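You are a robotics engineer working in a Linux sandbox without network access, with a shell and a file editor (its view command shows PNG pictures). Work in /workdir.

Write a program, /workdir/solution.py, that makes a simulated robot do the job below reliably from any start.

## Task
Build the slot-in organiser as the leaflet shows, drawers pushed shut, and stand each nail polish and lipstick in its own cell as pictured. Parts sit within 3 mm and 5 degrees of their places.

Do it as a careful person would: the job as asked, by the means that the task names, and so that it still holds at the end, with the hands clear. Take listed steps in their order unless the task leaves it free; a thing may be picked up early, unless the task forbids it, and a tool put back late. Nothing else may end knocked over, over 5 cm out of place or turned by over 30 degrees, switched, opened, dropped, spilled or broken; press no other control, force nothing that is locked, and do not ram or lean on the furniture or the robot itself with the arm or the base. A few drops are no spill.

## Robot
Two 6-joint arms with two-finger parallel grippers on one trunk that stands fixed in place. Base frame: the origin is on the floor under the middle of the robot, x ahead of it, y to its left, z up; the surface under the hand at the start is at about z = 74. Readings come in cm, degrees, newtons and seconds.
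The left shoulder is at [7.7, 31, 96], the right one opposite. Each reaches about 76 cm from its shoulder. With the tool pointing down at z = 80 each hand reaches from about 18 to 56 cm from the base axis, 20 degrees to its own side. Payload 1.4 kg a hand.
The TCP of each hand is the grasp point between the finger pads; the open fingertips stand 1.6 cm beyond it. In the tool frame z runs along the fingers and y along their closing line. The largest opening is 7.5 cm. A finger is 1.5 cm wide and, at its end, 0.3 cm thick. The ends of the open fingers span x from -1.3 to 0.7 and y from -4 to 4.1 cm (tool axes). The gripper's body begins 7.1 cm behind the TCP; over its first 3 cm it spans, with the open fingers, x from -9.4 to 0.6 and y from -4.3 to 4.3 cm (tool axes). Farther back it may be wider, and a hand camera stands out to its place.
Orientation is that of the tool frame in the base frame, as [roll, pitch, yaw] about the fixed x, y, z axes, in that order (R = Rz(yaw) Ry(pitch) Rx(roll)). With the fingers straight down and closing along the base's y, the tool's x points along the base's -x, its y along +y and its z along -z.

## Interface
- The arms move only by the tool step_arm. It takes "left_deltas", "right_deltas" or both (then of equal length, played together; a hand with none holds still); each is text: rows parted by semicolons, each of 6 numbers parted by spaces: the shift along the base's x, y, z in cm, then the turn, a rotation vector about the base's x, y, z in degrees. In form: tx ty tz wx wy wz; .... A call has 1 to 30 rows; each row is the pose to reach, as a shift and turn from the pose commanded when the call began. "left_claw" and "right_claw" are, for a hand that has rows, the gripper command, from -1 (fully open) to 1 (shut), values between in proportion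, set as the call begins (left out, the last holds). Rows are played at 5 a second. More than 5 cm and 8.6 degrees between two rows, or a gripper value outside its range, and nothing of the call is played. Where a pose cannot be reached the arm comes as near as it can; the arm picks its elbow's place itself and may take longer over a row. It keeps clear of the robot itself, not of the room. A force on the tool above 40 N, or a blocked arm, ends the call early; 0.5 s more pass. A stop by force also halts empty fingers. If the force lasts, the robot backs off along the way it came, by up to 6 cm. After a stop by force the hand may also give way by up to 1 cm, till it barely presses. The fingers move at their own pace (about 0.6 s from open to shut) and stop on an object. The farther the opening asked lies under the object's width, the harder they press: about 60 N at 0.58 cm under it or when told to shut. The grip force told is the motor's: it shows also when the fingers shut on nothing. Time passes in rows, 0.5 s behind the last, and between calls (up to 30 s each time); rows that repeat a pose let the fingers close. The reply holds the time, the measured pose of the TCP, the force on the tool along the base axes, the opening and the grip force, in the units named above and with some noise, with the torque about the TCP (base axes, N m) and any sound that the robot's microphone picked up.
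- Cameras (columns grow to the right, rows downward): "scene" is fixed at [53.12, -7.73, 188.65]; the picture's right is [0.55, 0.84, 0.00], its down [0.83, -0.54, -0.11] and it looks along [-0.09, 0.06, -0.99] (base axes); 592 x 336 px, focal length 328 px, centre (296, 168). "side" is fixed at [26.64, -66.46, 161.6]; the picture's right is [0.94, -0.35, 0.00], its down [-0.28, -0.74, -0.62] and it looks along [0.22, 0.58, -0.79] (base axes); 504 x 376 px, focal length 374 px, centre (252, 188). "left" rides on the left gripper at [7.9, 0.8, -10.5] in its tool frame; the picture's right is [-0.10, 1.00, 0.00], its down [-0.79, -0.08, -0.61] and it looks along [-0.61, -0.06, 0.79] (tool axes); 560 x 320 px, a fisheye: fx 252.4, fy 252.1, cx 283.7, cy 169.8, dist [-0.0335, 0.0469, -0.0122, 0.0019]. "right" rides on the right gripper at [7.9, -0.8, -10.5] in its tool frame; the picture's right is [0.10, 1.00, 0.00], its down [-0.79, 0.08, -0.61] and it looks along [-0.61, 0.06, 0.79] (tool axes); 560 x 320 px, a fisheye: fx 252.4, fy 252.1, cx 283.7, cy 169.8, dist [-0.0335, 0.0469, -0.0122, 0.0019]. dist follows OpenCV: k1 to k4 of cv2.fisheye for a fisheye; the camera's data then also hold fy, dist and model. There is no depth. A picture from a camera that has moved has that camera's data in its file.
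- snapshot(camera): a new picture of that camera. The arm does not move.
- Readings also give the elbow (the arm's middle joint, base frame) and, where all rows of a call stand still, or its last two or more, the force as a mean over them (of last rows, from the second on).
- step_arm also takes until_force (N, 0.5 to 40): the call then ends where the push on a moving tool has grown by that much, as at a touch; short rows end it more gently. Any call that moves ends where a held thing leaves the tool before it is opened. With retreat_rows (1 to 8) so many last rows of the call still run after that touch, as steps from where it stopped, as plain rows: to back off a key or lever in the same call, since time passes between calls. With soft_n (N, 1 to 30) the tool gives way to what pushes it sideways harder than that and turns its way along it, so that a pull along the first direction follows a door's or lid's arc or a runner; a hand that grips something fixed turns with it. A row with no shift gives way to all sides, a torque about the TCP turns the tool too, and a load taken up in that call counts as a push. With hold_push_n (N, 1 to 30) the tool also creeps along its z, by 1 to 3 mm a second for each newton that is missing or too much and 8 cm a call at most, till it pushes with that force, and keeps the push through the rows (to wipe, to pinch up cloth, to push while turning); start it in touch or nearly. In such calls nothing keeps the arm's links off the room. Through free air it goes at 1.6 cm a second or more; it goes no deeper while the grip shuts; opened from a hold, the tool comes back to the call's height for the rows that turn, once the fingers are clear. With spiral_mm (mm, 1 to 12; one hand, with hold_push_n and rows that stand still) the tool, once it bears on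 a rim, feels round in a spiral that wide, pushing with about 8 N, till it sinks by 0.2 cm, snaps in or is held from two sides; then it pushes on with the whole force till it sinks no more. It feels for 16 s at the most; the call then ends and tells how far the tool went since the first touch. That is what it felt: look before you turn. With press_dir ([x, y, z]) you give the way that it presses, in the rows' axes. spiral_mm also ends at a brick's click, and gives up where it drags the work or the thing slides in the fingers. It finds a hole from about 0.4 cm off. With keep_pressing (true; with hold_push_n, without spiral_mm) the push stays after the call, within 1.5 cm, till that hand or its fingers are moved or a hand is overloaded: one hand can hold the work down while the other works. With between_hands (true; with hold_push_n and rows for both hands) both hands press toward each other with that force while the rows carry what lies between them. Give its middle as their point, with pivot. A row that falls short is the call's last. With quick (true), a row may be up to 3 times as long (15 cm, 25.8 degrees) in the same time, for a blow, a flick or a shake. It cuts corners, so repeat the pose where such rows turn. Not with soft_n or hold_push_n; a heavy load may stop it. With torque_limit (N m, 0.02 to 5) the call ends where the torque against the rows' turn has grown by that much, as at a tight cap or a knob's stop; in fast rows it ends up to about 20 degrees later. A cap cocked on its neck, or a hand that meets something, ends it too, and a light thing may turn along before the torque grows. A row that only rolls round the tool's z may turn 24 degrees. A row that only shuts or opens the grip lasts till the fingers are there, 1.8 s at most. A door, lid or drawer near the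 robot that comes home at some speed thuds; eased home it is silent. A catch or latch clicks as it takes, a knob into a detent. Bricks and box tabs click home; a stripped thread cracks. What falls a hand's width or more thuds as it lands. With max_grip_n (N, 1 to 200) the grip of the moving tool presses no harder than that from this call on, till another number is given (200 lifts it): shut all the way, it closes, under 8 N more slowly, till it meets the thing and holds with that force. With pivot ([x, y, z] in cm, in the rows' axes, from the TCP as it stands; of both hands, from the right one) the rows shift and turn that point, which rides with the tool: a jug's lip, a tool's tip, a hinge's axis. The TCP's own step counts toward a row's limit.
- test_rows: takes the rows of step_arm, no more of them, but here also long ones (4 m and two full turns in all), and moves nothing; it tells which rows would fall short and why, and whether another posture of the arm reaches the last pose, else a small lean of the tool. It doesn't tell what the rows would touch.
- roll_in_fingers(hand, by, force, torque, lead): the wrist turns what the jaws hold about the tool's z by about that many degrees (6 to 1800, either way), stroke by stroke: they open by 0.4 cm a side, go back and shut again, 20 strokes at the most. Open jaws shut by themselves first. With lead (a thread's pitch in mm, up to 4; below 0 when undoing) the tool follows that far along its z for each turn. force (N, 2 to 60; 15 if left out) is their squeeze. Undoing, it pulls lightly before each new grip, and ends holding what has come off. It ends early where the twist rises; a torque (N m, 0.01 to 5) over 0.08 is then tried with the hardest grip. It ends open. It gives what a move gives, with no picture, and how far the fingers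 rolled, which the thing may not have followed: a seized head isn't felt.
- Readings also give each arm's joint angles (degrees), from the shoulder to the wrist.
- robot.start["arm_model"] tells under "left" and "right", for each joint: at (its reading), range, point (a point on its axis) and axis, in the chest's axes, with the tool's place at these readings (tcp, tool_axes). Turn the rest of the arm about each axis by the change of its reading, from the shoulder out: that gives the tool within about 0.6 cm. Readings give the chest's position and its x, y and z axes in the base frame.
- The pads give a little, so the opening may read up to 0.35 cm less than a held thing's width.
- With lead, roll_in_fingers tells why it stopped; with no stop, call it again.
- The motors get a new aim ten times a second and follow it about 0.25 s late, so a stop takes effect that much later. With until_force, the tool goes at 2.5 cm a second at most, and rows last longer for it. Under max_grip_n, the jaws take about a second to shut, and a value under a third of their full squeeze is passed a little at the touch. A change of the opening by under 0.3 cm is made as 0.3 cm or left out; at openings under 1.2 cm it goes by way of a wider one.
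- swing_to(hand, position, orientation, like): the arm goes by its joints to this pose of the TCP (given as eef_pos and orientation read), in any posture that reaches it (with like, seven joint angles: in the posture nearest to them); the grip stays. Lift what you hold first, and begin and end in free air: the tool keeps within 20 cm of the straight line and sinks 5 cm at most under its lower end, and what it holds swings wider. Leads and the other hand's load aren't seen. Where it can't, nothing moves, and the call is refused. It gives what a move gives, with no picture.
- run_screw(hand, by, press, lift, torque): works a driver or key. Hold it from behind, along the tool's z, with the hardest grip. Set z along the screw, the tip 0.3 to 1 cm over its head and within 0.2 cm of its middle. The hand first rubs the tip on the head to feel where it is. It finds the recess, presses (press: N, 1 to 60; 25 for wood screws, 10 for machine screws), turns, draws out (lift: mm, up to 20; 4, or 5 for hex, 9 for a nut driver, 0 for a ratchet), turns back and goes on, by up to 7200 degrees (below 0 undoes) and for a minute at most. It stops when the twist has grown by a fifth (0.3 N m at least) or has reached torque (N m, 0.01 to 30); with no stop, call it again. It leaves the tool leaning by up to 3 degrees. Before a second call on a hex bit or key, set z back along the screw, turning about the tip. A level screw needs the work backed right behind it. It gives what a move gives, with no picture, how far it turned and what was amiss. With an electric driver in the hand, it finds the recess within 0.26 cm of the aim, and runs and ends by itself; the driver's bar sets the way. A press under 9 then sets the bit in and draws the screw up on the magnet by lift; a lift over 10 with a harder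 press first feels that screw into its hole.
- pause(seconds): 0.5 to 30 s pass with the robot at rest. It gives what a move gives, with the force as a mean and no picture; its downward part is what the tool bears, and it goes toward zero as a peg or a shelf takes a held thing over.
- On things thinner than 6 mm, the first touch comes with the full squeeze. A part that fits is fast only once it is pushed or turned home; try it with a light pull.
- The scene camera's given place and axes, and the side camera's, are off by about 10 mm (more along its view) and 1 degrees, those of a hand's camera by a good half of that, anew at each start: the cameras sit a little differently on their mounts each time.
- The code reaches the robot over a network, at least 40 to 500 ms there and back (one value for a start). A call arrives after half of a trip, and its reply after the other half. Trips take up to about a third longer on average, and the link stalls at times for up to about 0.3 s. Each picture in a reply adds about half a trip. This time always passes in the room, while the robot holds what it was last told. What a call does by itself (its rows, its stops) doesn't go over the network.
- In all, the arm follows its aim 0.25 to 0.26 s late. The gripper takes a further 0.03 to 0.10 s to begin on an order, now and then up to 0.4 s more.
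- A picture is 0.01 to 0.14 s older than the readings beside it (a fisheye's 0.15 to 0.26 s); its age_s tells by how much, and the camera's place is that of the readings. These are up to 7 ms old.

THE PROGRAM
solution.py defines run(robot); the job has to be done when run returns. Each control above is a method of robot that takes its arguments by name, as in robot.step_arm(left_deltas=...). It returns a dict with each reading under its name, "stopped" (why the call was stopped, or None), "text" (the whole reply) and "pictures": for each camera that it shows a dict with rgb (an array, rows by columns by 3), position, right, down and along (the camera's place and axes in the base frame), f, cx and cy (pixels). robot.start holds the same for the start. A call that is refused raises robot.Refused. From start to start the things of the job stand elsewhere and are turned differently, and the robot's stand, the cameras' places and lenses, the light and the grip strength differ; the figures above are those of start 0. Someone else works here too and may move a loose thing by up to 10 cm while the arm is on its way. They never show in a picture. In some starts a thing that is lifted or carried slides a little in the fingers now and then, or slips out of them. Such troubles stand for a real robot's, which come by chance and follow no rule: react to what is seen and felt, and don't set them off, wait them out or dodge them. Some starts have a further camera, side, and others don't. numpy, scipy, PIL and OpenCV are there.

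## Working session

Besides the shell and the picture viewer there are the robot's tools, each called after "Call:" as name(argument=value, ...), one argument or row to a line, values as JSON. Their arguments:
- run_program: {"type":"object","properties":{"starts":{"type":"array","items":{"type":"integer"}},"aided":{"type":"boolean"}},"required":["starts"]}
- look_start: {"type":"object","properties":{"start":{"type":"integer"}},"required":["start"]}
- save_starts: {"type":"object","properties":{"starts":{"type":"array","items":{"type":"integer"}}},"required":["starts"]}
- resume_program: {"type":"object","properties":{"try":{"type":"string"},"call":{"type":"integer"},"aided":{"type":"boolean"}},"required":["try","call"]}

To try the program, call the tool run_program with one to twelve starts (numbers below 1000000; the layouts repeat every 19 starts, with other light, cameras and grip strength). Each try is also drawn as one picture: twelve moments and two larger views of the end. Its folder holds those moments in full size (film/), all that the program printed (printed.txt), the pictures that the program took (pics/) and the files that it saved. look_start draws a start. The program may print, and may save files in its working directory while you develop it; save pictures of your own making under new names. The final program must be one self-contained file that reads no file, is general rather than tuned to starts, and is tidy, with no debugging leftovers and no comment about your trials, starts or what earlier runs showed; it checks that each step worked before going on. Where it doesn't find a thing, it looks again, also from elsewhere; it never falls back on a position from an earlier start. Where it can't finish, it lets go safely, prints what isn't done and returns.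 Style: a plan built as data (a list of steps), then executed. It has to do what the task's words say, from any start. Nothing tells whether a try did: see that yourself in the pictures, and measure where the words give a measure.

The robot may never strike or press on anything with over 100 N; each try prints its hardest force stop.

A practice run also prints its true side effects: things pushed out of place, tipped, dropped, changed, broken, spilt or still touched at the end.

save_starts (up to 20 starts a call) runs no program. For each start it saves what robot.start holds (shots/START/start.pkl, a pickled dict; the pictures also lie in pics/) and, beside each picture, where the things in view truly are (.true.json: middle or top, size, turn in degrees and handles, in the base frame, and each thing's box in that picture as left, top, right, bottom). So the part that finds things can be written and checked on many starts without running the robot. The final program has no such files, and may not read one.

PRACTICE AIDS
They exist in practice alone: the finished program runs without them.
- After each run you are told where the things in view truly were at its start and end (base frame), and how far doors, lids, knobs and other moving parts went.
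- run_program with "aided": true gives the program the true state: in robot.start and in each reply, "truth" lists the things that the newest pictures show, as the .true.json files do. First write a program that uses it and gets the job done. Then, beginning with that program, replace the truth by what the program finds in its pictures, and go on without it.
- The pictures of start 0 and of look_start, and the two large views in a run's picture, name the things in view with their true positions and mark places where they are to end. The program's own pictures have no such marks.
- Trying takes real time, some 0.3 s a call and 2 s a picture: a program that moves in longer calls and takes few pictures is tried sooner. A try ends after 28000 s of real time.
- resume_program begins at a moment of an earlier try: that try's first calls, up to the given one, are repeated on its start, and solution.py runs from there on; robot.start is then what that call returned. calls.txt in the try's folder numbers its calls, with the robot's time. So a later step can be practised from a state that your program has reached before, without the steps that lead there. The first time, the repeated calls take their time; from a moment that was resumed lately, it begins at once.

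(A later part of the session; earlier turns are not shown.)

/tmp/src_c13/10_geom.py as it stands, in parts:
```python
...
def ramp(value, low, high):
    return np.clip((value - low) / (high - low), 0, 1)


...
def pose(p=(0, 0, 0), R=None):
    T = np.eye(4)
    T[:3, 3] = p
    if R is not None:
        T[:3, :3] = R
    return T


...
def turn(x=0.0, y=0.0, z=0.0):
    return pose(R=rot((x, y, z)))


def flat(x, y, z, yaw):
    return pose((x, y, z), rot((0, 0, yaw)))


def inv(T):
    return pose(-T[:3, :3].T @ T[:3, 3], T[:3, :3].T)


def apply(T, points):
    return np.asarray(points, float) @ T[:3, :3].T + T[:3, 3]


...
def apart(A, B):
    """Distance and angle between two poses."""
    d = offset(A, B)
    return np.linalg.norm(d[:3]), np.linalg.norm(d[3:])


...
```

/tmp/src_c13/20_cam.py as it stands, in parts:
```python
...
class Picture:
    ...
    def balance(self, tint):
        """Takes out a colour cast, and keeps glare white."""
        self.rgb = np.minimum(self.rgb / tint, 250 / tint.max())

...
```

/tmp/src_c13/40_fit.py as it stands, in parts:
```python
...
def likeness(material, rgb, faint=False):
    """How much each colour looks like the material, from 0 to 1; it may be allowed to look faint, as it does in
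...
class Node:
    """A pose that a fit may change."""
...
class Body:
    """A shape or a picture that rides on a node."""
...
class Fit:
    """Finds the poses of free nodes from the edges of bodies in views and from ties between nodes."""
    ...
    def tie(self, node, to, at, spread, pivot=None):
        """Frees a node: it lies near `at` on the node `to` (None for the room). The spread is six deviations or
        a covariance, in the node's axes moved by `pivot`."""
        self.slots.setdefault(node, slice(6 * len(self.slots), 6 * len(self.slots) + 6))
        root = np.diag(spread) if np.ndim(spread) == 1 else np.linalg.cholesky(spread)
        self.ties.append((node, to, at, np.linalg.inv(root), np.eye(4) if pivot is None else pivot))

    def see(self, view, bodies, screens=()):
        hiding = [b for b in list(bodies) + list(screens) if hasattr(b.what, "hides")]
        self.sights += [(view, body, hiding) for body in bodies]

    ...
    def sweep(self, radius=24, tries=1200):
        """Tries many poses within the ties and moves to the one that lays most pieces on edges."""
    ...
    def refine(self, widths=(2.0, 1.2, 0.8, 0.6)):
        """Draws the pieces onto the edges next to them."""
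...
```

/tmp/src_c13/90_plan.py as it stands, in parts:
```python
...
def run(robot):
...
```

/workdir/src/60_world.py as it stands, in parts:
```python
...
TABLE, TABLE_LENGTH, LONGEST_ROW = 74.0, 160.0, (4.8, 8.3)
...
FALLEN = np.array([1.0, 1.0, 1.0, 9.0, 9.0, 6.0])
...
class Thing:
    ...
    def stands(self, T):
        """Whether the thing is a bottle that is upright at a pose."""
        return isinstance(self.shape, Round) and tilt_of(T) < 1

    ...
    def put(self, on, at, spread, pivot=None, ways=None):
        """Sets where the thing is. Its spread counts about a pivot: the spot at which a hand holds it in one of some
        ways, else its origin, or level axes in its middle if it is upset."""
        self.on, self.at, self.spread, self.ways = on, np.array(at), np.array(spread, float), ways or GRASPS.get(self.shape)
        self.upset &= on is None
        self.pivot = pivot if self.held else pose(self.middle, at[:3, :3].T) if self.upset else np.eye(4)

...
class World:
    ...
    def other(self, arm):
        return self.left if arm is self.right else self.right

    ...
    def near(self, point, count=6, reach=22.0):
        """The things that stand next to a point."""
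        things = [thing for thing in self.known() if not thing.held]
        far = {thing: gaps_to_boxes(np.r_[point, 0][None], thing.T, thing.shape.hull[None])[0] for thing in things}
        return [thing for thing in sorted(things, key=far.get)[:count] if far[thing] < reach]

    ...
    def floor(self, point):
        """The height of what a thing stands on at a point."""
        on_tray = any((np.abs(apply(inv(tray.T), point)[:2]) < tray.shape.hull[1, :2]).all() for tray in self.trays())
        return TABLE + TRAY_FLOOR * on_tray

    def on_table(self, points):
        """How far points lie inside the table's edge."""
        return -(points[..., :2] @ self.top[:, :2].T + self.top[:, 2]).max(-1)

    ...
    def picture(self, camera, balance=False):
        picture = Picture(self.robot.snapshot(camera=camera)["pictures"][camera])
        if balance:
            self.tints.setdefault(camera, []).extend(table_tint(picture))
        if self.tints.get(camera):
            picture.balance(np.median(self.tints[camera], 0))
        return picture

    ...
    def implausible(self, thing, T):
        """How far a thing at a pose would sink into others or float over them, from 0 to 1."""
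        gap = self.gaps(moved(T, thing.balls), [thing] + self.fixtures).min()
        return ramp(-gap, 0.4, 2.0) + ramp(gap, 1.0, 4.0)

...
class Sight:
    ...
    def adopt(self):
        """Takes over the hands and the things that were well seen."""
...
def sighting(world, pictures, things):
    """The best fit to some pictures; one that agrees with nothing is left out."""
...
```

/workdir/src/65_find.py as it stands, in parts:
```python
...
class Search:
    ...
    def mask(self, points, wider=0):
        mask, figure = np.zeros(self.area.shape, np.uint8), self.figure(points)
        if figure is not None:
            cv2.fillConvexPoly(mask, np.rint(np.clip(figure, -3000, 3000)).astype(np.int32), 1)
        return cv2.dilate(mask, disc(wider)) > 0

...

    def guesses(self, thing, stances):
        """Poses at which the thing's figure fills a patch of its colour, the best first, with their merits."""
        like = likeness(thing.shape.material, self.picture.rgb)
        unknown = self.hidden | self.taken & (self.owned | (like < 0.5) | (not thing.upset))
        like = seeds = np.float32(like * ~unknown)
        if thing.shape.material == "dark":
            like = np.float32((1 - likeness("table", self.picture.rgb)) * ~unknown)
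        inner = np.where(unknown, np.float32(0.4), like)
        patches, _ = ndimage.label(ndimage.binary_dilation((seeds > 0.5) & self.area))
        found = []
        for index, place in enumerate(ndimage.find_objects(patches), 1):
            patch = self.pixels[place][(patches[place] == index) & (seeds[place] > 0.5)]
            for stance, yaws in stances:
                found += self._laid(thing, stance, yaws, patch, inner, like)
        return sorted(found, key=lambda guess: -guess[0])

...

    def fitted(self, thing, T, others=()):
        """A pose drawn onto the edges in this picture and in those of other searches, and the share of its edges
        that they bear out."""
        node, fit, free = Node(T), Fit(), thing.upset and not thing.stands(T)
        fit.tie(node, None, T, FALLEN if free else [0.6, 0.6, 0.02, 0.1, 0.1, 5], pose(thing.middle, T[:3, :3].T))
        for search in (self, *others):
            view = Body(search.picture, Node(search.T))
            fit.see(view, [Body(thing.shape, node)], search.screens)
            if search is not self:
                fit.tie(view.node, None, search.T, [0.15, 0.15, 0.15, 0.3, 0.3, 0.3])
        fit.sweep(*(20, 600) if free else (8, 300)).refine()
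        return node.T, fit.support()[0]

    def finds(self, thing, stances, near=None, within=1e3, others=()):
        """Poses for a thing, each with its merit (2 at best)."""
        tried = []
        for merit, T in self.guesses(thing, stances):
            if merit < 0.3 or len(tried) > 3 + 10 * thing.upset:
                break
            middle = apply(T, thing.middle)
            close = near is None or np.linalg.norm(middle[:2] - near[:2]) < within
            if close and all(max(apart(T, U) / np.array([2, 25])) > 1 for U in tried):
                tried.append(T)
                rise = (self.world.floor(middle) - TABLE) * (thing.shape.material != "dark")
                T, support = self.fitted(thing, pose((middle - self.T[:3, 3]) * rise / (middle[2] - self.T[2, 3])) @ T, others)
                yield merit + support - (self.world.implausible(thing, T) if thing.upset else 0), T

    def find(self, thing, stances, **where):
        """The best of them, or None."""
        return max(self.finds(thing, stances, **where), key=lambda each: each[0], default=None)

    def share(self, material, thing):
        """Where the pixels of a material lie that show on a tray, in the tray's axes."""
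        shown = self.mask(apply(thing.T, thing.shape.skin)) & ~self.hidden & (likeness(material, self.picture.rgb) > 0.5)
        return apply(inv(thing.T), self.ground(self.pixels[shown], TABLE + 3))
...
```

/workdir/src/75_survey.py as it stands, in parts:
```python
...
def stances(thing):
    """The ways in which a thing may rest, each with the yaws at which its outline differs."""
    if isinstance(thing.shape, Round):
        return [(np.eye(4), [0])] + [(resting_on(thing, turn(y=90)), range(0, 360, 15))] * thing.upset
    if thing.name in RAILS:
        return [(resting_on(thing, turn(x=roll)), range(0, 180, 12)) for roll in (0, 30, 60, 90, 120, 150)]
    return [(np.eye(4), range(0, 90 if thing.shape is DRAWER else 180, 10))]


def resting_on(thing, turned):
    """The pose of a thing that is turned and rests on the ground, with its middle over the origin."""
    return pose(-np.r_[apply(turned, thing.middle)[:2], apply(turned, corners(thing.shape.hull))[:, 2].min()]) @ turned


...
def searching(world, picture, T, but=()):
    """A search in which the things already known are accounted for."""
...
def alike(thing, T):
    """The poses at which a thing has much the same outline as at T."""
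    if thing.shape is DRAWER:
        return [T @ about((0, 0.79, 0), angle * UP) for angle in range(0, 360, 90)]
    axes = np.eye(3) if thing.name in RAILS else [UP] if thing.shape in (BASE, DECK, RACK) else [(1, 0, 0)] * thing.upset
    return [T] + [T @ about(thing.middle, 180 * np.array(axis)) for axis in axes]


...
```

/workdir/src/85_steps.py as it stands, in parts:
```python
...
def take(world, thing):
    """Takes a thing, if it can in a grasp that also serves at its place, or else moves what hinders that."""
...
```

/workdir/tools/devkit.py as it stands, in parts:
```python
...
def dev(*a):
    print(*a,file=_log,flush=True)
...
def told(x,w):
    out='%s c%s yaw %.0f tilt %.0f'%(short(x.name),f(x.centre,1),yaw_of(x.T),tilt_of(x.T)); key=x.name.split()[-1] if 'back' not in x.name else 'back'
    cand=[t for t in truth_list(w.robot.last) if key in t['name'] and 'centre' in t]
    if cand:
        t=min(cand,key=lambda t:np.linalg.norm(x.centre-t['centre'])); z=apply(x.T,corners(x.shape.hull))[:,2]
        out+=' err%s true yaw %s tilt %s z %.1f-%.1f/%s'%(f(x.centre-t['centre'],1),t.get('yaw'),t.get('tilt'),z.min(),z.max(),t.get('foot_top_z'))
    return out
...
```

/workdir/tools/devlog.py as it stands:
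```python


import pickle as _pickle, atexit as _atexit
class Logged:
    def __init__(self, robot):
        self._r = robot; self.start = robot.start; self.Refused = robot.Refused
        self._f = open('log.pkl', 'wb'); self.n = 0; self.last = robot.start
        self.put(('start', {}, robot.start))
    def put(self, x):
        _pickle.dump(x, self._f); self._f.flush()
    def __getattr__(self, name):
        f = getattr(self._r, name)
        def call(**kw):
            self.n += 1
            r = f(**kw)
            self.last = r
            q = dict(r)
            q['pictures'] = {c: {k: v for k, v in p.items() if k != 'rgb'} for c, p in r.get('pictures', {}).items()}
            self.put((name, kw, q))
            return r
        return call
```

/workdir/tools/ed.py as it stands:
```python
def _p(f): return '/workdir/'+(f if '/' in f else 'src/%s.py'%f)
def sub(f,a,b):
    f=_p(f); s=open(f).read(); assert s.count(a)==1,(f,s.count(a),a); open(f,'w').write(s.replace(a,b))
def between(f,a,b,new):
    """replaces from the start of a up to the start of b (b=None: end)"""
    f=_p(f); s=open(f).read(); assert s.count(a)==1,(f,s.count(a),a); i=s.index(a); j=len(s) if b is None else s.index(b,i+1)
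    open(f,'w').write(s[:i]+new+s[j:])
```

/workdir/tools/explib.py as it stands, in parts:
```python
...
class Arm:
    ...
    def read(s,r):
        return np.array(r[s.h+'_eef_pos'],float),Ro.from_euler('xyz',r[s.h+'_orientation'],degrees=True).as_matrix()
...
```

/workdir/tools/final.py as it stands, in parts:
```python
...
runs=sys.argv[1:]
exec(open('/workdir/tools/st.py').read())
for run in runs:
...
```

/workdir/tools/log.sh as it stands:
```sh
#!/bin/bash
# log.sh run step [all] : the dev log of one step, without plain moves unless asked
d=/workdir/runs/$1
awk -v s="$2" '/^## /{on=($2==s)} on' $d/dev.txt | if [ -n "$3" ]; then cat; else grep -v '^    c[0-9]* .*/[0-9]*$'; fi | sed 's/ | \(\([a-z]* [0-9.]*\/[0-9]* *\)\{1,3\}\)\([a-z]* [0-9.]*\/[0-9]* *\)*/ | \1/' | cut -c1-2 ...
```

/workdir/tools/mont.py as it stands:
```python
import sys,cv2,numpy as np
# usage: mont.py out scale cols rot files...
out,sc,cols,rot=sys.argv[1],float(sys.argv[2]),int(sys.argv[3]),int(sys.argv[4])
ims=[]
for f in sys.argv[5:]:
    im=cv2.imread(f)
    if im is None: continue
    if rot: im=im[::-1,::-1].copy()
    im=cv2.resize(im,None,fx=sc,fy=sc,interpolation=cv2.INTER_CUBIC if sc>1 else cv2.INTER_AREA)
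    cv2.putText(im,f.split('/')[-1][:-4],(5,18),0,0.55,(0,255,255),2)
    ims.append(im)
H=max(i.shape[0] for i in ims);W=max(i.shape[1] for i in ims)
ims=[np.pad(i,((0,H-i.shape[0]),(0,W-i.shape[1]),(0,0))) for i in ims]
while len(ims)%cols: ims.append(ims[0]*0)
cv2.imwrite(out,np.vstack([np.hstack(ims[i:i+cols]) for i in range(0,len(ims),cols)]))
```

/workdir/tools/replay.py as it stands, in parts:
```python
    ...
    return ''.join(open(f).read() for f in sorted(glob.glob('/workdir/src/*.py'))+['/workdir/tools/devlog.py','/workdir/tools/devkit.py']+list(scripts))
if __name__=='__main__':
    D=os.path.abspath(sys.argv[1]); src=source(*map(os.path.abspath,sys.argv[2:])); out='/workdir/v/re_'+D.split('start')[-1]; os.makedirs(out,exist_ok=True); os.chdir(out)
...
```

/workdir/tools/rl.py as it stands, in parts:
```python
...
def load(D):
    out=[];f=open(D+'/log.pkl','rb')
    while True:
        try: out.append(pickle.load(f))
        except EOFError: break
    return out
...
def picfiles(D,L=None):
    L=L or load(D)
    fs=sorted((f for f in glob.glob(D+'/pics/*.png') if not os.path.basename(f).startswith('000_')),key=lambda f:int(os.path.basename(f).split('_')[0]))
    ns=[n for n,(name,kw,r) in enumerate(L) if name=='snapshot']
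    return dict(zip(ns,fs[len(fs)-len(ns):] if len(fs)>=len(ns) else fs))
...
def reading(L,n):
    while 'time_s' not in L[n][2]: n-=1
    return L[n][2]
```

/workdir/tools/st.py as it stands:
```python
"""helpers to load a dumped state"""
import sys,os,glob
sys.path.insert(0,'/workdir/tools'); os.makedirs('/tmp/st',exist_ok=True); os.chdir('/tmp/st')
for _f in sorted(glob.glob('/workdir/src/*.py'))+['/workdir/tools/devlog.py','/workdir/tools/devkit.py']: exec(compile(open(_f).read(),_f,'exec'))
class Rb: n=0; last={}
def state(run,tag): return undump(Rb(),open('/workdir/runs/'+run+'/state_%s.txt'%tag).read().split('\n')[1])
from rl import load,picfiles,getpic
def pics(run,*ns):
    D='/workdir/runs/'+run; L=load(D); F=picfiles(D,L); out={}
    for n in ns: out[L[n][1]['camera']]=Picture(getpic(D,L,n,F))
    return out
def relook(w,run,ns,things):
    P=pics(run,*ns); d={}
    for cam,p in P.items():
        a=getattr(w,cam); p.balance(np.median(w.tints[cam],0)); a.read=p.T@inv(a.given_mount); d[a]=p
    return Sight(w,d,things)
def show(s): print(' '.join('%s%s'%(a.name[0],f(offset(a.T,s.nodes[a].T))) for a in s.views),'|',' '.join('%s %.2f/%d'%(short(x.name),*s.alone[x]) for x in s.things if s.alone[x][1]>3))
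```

```bash
cd /workdir && tools/log.sh 033_start48 6 | grep -v "find right side\|facing" | cut -c1-170 | tail -n +71 | grep -v "^     truth" | head -30; python3 tools/mont.py v/a.png 1 2 1 $(python3 - <<'E'
import sys; sys.path.insert(0,'/workdir/tools')
from rl import *
D='/workdir/runs/033_start48'; L=load(D); F=picfiles(D,L); ks=sorted(F); print(ks,file=sys.stderr)
print(*[F[k] for k in ks[1:3]+ks[4:6]])
E
)
```

```text
  L181 0.2s l[0.05 -0.05 0.13 -0.1 0.1 0.2] | rigsid 0.92/57 yelpol 1.00/26 tra 0.82/5 grip[0.18 -0.16 -0.21 -0.8 -0.1 -0.4]
  L191 0.4s l[0.16 0.21 0.39 -0.6 0.2 0.8] r[-0.12 -0.51 -0.12 1.3 0.8 0.1] | rigsid 0.87/79 bas 0.96/210 bacpan 0.83/127 grip[0.18 0.02 0.10 0.2 -1.5 0.5]
  L194 0.3s l[-0.01 0.02 -0.05 0.1 -0.1 0.0] r[-0.08 -0.08 0.03 -0.1 0.1 -0.1] | rigsid 0.87/79 bas 0.96/234 bacpan 0.78/128 grip[-0.06 -0.00 0.02 0.0 0.6 -0.0]
   stroke spot [0.72 -0.04 5.51] want [1.00 -0.30 6.00] rot [-5.1 0.7 0.3] want [-6.0 0.0 0.0]
   stroke spot [0.80 0.15 5.36] want [1.00 0.15 5.80] rot [-5.3 0.6 -0.1] want [-6.0 0.0 0.0]
   stroke spot [0.57 0.03 4.97] want [1.00 0.00 5.30] rot [0.4 0.7 -0.3] want [0.0 0.0 0.0]
   stroke spot [0.84 0.06 2.92] want [0.90 0.00 2.90] rot [0.7 8.3 0.0] want [0.0 8.0 0.0]
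   stroke spot [-0.33 -0.15 2.63] want [-0.35 0.00 2.80] rot [0.5 8.3 -0.3] want [0.0 8.0 0.0]
   stroke spot [-0.24 -0.16 1.89] want [0.00 0.00 2.30] rot [0.6 0.5 -0.3] want [0.0 0.0 0.0]
   stroke spot [-0.23 -0.22 0.29] want [0.00 0.00 0.70] rot [0.4 0.7 -0.2] want [0.0 0.0 0.0]
   stroke spot [-0.15 -0.06 0.11] want [0.00 0.00 0.00] rot [0.4 0.4 -0.1] want [0.0 0.0 0.0]
   stroke spot [-0.13 -0.03 0.05] want [0.00 0.00 0.00] rot [0.9 0.1 -0.3] want [0.0 0.0 0.0]
  L205 0.3s l[-0.14 0.08 -0.07 -0.1 0.1 -0.2] r[-0.02 -0.04 0.01 -0.1 -0.0 0.0] | rigsid 0.75/44 bas 0.82/265 bacpan 0.96/53 grip[-0.02 0.01 -0.04 0.1 0.4 0.0]
   misfit 1.14 [0.03 -0.05 0.30 1.2 0.4 -0.1]
FAILED the right side did not go home
== end call 208 cpu 31[3, 6, 8, 10, 12, 14, 16, 18, 20, 23, 25, 27, 29, 33, 35, 37, 39, 44, 46, 49, 56, 58, 61, 70, 71, 73, 74, 84, 85]
```

View /workdir/v/a.png

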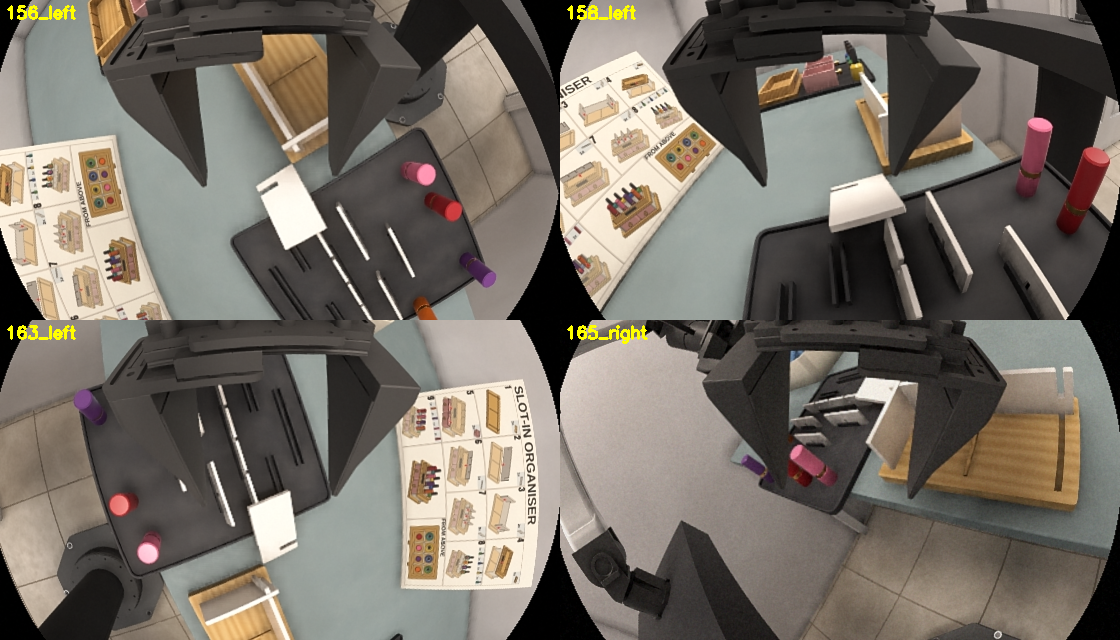

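```bash
cd /workdir && cat > /tmp/e3.py <<'E'
exec(open('/workdir/tools/ed.py').read())
between('65_find','    def guesses(self, thing, stances):','        patches, _ = ndimage.label(ndimage.binary_dilation','''    def colouring(self, thing):
        """How much each pixel that is not accounted for looks like a thing, and which pixels are accounted for."""
        like = likeness(thing.shape.material, self.picture.rgb)
        unknown = self.hidden | self.taken & (self.owned | (like < 0.5) | (not thing.upset))
        return np.float32(like * ~unknown), unknown

    def filling(self, thing, T):
        """How well the figure of a thing at a pose fills a patch of its colour, and how much of the figure shows."""
        (like, unknown), points = self.colouring(thing), apply(T, thing.shape.skin)
        figure = self.mask(points)
        inside, ring = figure & ~unknown, self.mask(points, 7) & ~self.mask(points, 2) & ~unknown
        return like[inside].sum() / (inside.sum() + 1) - like[ring].sum() / (ring.sum() + 1), inside.sum() / (figure.sum() + 1)

    def guesses(self, thing, stances):
        """Poses at which the thing's figure fills a patch of its colour, the best first, with their merits."""
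        like, unknown = self.colouring(thing)
        seeds = like
        if thing.shape.material == "dark":
            like = np.float32((1 - likeness("table", self.picture.rgb)) * ~unknown)
        inner = np.where(unknown, np.float32(0.4), like)
''')
between('65_find','    def fitted(self, thing, T, others=()):','    def find(self','''    def fitted(self, thing, T, others=()):
        """A pose drawn onto the edges in this picture and in those of other searches, and the share of its edges
        that they bear out."""
        node, free = Node(T), thing.upset and not thing.stands(T)
        screens = [Body(other.shape, Node(other.T)) for other in self.world.near(T[:3, 3]) if other is not thing and free]
        for spread, radius in [(1.3 * FALLEN, 30), (FALLEN / 2, 12)] if free else [([0.6, 0.6, 0.02, 0.1, 0.1, 5], 8)]:
            fit = Fit()
            fit.tie(node, None, node.T, spread, pose(thing.middle, node.T[:3, :3].T))
            for search in (self, *others):
                view = Body(search.picture, Node(search.T))
                fit.see(view, [Body(thing.shape, node)], search.screens + screens * (radius < 30))
                if search is not self:
                    fit.tie(view.node, None, search.T, [0.15, 0.15, 0.15, 0.3, 0.3, 0.3])
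            fit.sweep(radius, 600 if free else 300).refine((2.0, 1.2, 0.8, 0.6)[:2 if radius == 30 else 4])
        return node.T, fit.support()[0]

    def finds(self, thing, stances, near=None, within=1e3, others=()):
        """Poses for a thing, each with its merit (2 at best)."""
        tried = []
        for merit, T in self.guesses(thing, stances):
            if merit < 0.3 or len(tried) > 3 + 6 * thing.upset:
                break
            middle = apply(T, thing.middle)
            close = near is None or np.linalg.norm(middle[:2] - near[:2]) < within
            if close and all(max(apart(T, U) / np.array([2, 25])) > 1 for U in tried):
                tried.append(T)
                rise = (self.world.floor(middle) - TABLE) * (thing.shape.material != "dark")
                T, support = self.fitted(thing, pose((middle - self.T[:3, 3]) * rise / (middle[2] - self.T[2, 3])) @ T, others)
                if thing.upset:
                    fills, shown = np.transpose([search.filling(thing, T) for search in (self, *others)])
                    merit = fills @ shown / max(shown.sum(), 0.7) - self.world.implausible(thing, T)
                yield merit + support, T

''')
sub('60_world','''        """How far a thing at a pose would sink into others or float over them, from 0 to 1."""''','''        """How far a thing at a pose would sink into others, float over them or lie beyond the table's edge."""''')
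sub('60_world','return ramp(-gap, 0.4, 2.0) + ramp(gap, 1.0, 4.0)','return ramp(-gap, 0.3, 1.5) + ramp(gap, 0.8, 4.0) + ramp(self.on_table(apply(T, thing.middle)), 0, -3)')
sub('75_survey','''        return [(resting_on(thing, turn(x=roll)), range(0, 180, 12)) for roll in (0, 30, 60, 90, 120, 150)]
''','''        tilts = [(roll, 0) for roll in range(0, 180, 30)] + [(90, -22), (90, 22)]
        return [(resting_on(thing, turn(y=pitch) @ turn(x=roll)), range(0, 180, 12)) for roll, pitch in tilts]
''')
E
python3 /tmp/e3.py; cat > tools/ex.py <<'E'
"""ex.py run state thing call,call ... : replays examine's finding on logged pictures"""
import sys,time
exec(open('/workdir/tools/st.py').read())
def replay(run,tag,name,ns,verbose=False):
    w=state(run,tag); x=w[name]; x.upset=True
    for a in w.arms: a.holds=None
    c=x.centre; x.put(None,flat(*c[:2],74,0),FALLEN); views=[]; D='/workdir/runs/'+run; L=load(D); n0=int(open(D+'/state_%s.txt'%sorted(os.path.basename(q)[6:-4] for q in glob.glob(D+'/state_*'))[0]).readline()) if 0 else 0
    off=int(re.search(r'^ *(?:c|L|== \S+ call )(\d+)',open(D+'/dev.txt').read(),re.M).group(1)) if 0 else OFF(run)
    for n in ns:
        (cam,p),=pics(run,n-off).items(); a=getattr(w,cam); p.balance(np.median(w.tints[cam],0)); r=reading(L,n-off)
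        for b in w.arms: b.take(r)
        a.read=p.T@inv(a.given_mount); before,x.at=x.at,None
        sighting(w,{a:p},w.near(c,9,30)).adopt(); x.at=before
        views.append(searching(w,p,a.T@a.mount,but=[x]))
    t=time.time(); found=sorted([e for v in views for e in v.finds(x,stances(x),c,25,set(views)-{v})],key=lambda e:-e[0])
    w.robot.last=L[ns[0]-off][2]
    for m,T in found[:3 if verbose else 1]:
        poses,shares=zip(*(views[-1].fitted(x,U,views[:-1]) for U in alike(x,T)))
        x.put(None,poses[int(np.argmax(shares))],FALLEN); print(run[4:],ns,'m %.2f'%m,np.round(shares,2),told(x,w),'%.0fs'%(time.time()-t))
    return w,views,found
import re
from rl import reading
def OFF(run):
    D='/workdir/runs/'+run; L=load(D); first=next(n for n,e in enumerate(L) if e[0]=='snapshot' and e[1]['camera']!='scene')
    return int(re.search(r'^  L(\d+)',open(D+'/dev.txt').read(),re.M).group(1))-first
if __name__=='__main__':
    for g in sys.argv[4:]: replay(*sys.argv[1:4],[int(k) for k in g.split(',')],os.environ.get('V'))
E
V=1 python3 tools/ex.py 033_start48 f6_0 "right side" 126,128 132,134 145,147 153,155 126 2>&1 | cut -c1-190
```

```text
start48 [126, 128] m 1.64 [0.69 0.66 0.79 0.77] rigsid c[51.1 17.9 76.1] yaw -87 tilt 90 err[-0.3 -0.0 -0.0] true yaw -88.0 tilt 90 z 73.9-78.2/[74.0, 78.2] 4s
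start48 [126, 128] m 1.64 [0.69 0.66 0.79 0.77] rigsid c[51.1 17.9 76.1] yaw -87 tilt 90 err[-0.3 -0.0 -0.0] true yaw -88.0 tilt 90 z 73.9-78.2/[74.0, 78.2] 4s
start48 [126, 128] m 1.64 [0.69 0.66 0.79 0.77] rigsid c[51.1 17.9 76.1] yaw -87 tilt 90 err[-0.3 -0.0 -0.0] true yaw -88.0 tilt 90 z 73.9-78.2/[74.0, 78.2] 5s
start48 [132, 134] m 1.66 [0.75 0.72 0.78 0.77] rigsid c[51.2 17.9 76.0] yaw -88 tilt 89 err[-0.2 -0.0 -0.1] true yaw -88.0 tilt 90 z 73.8-78.2/[74.0, 78.2] 3s
start48 [132, 134] m 1.66 [0.72 0.71 0.77 0.77] rigsid c[51.2 17.9 76.0] yaw -88 tilt 89 err[-0.2 -0.0 -0.1] true yaw -88.0 tilt 90 z 73.8-78.2/[74.0, 78.2] 4s
start48 [132, 134] m 1.26 [0.49 0.44 0.44 0.4 ] rigsid c[51.3 18.5 76.1] yaw 70 tilt 94 err[-0.1 0.6 0.0] true yaw -88.0 tilt 90 z 74.0-78.2/[74.0, 78.2] 4s
start48 [145, 147] m 1.66 [0.72 0.69 0.78 0.74] rigsid c[51.2 17.9 76.1] yaw -88 tilt 90 err[-0.2 -0.0 -0.0] true yaw -88.0 tilt 90 z 73.9-78.2/[74.0, 78.2] 3s
start48 [145, 147] m 1.44 [0.72 0.72 0.78 0.73] rigsid c[51.2 17.9 76.1] yaw -88 tilt 89 err[-0.2 0.0 -0.0] true yaw -88.0 tilt 90 z 73.9-78.2/[74.0, 78.2] 4s
start48 [145, 147] m 1.42 [0.64 0.57 0.77 0.77] rigsid c[51.2 18.2 76.1] yaw -90 tilt 93 err[-0.2 0.3 0.0] true yaw -88.0 tilt 90 z 74.2-78.0/[74.0, 78.2] 4s
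start48 [153, 155] m 1.60 [0.63 0.59 0.73 0.7 ] rigsid c[51.2 17.8 76.0] yaw -88 tilt 90 err[-0.2 -0.1 -0.1] true yaw -88.0 tilt 90 z 73.9-78.1/[74.0, 78.2] 4s
start48 [153, 155] m 1.60 [0.63 0.6  0.73 0.7 ] rigsid c[51.2 17.8 76.0] yaw -88 tilt 90 err[-0.2 -0.1 -0.1] true yaw -88.0 tilt 90 z 73.9-78.1/[74.0, 78.2] 4s
start48 [153, 155] m 1.60 [0.63 0.59 0.73 0.7 ] rigsid c[51.2 17.8 76.0] yaw -88 tilt 90 err[-0.2 -0.1 -0.1] true yaw -88.0 tilt 90 z 73.9-78.1/[74.0, 78.2] 4s
start48 [126] m 1.76 [0.83 0.78 0.92 0.89] rigsid c[51.2 18.0 76.0] yaw -88 tilt 90 err[-0.2 0.1 -0.1] true yaw -88.0 tilt 90 z 73.9-78.1/[74.0, 78.2] 1s
start48 [126] m 1.76 [0.83 0.78 0.92 0.9 ] rigsid c[51.2 18.0 76.0] yaw -88 tilt 90 err[-0.2 0.1 -0.1] true yaw -88.0 tilt 90 z 73.9-78.1/[74.0, 78.2] 1s
start48 [126] m 1.76 [0.83 0.78 0.92 0.9 ] rigsid c[51.2 18.0 76.0] yaw -88 tilt 90 err[-0.2 0.1 -0.1] true yaw -88.0 tilt 90 z 73.9-78.1/[74.0, 78.2] 1s
```

```bash
cd /workdir && wc -l src/* && ls tools exp && ls -d runs/* 2>/dev/null | tail -5; ls
```

```text
   138 src/10_geom.py
    61 src/20_cam.py
   215 src/30_shapes.py
    57 src/35_gripper.py
   247 src/40_fit.py
   213 src/50_arm.py
   394 src/60_world.py
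   240 src/65_find.py
   172 src/70_grasp.py
   150 src/72_motion.py
   215 src/75_survey.py
   129 src/80_strokes.py
   274 src/82_handling.py
   150 src/83_rescue.py
   323 src/85_steps.py
    77 src/88_recover.py
    43 src/90_plan.py
  3098 total
exp:
body.py
drop.py
e1.py
e2.py
go.py
ho.py
ho2.py
s1.py
state.py
u1.py

tools:
an1.py
an2.py
build.py
core.py
crop.py
devkit.py
devlog.py
dims.py
ed.py
ex.py
explib.py
f1.py
f2.py
final.py
fing.py
g.py
g2.py
g3.py
go.py
k0.py
lay.py
log.sh
mock.py
mont.py
plot.py
pnp.py
replay.py
rl.py
site0.py
st.py
stiff.py
t1.py
t2.py
t3.py
t4.py
t5.py
t6.py
tab.py
tf.py
tr.py
runs/029_start49
runs/030_start0
runs/031_start0
runs/032_start0
runs/033_start48
exp
pics
runs
shots
solution.py
src
st
start0
tools
v
```

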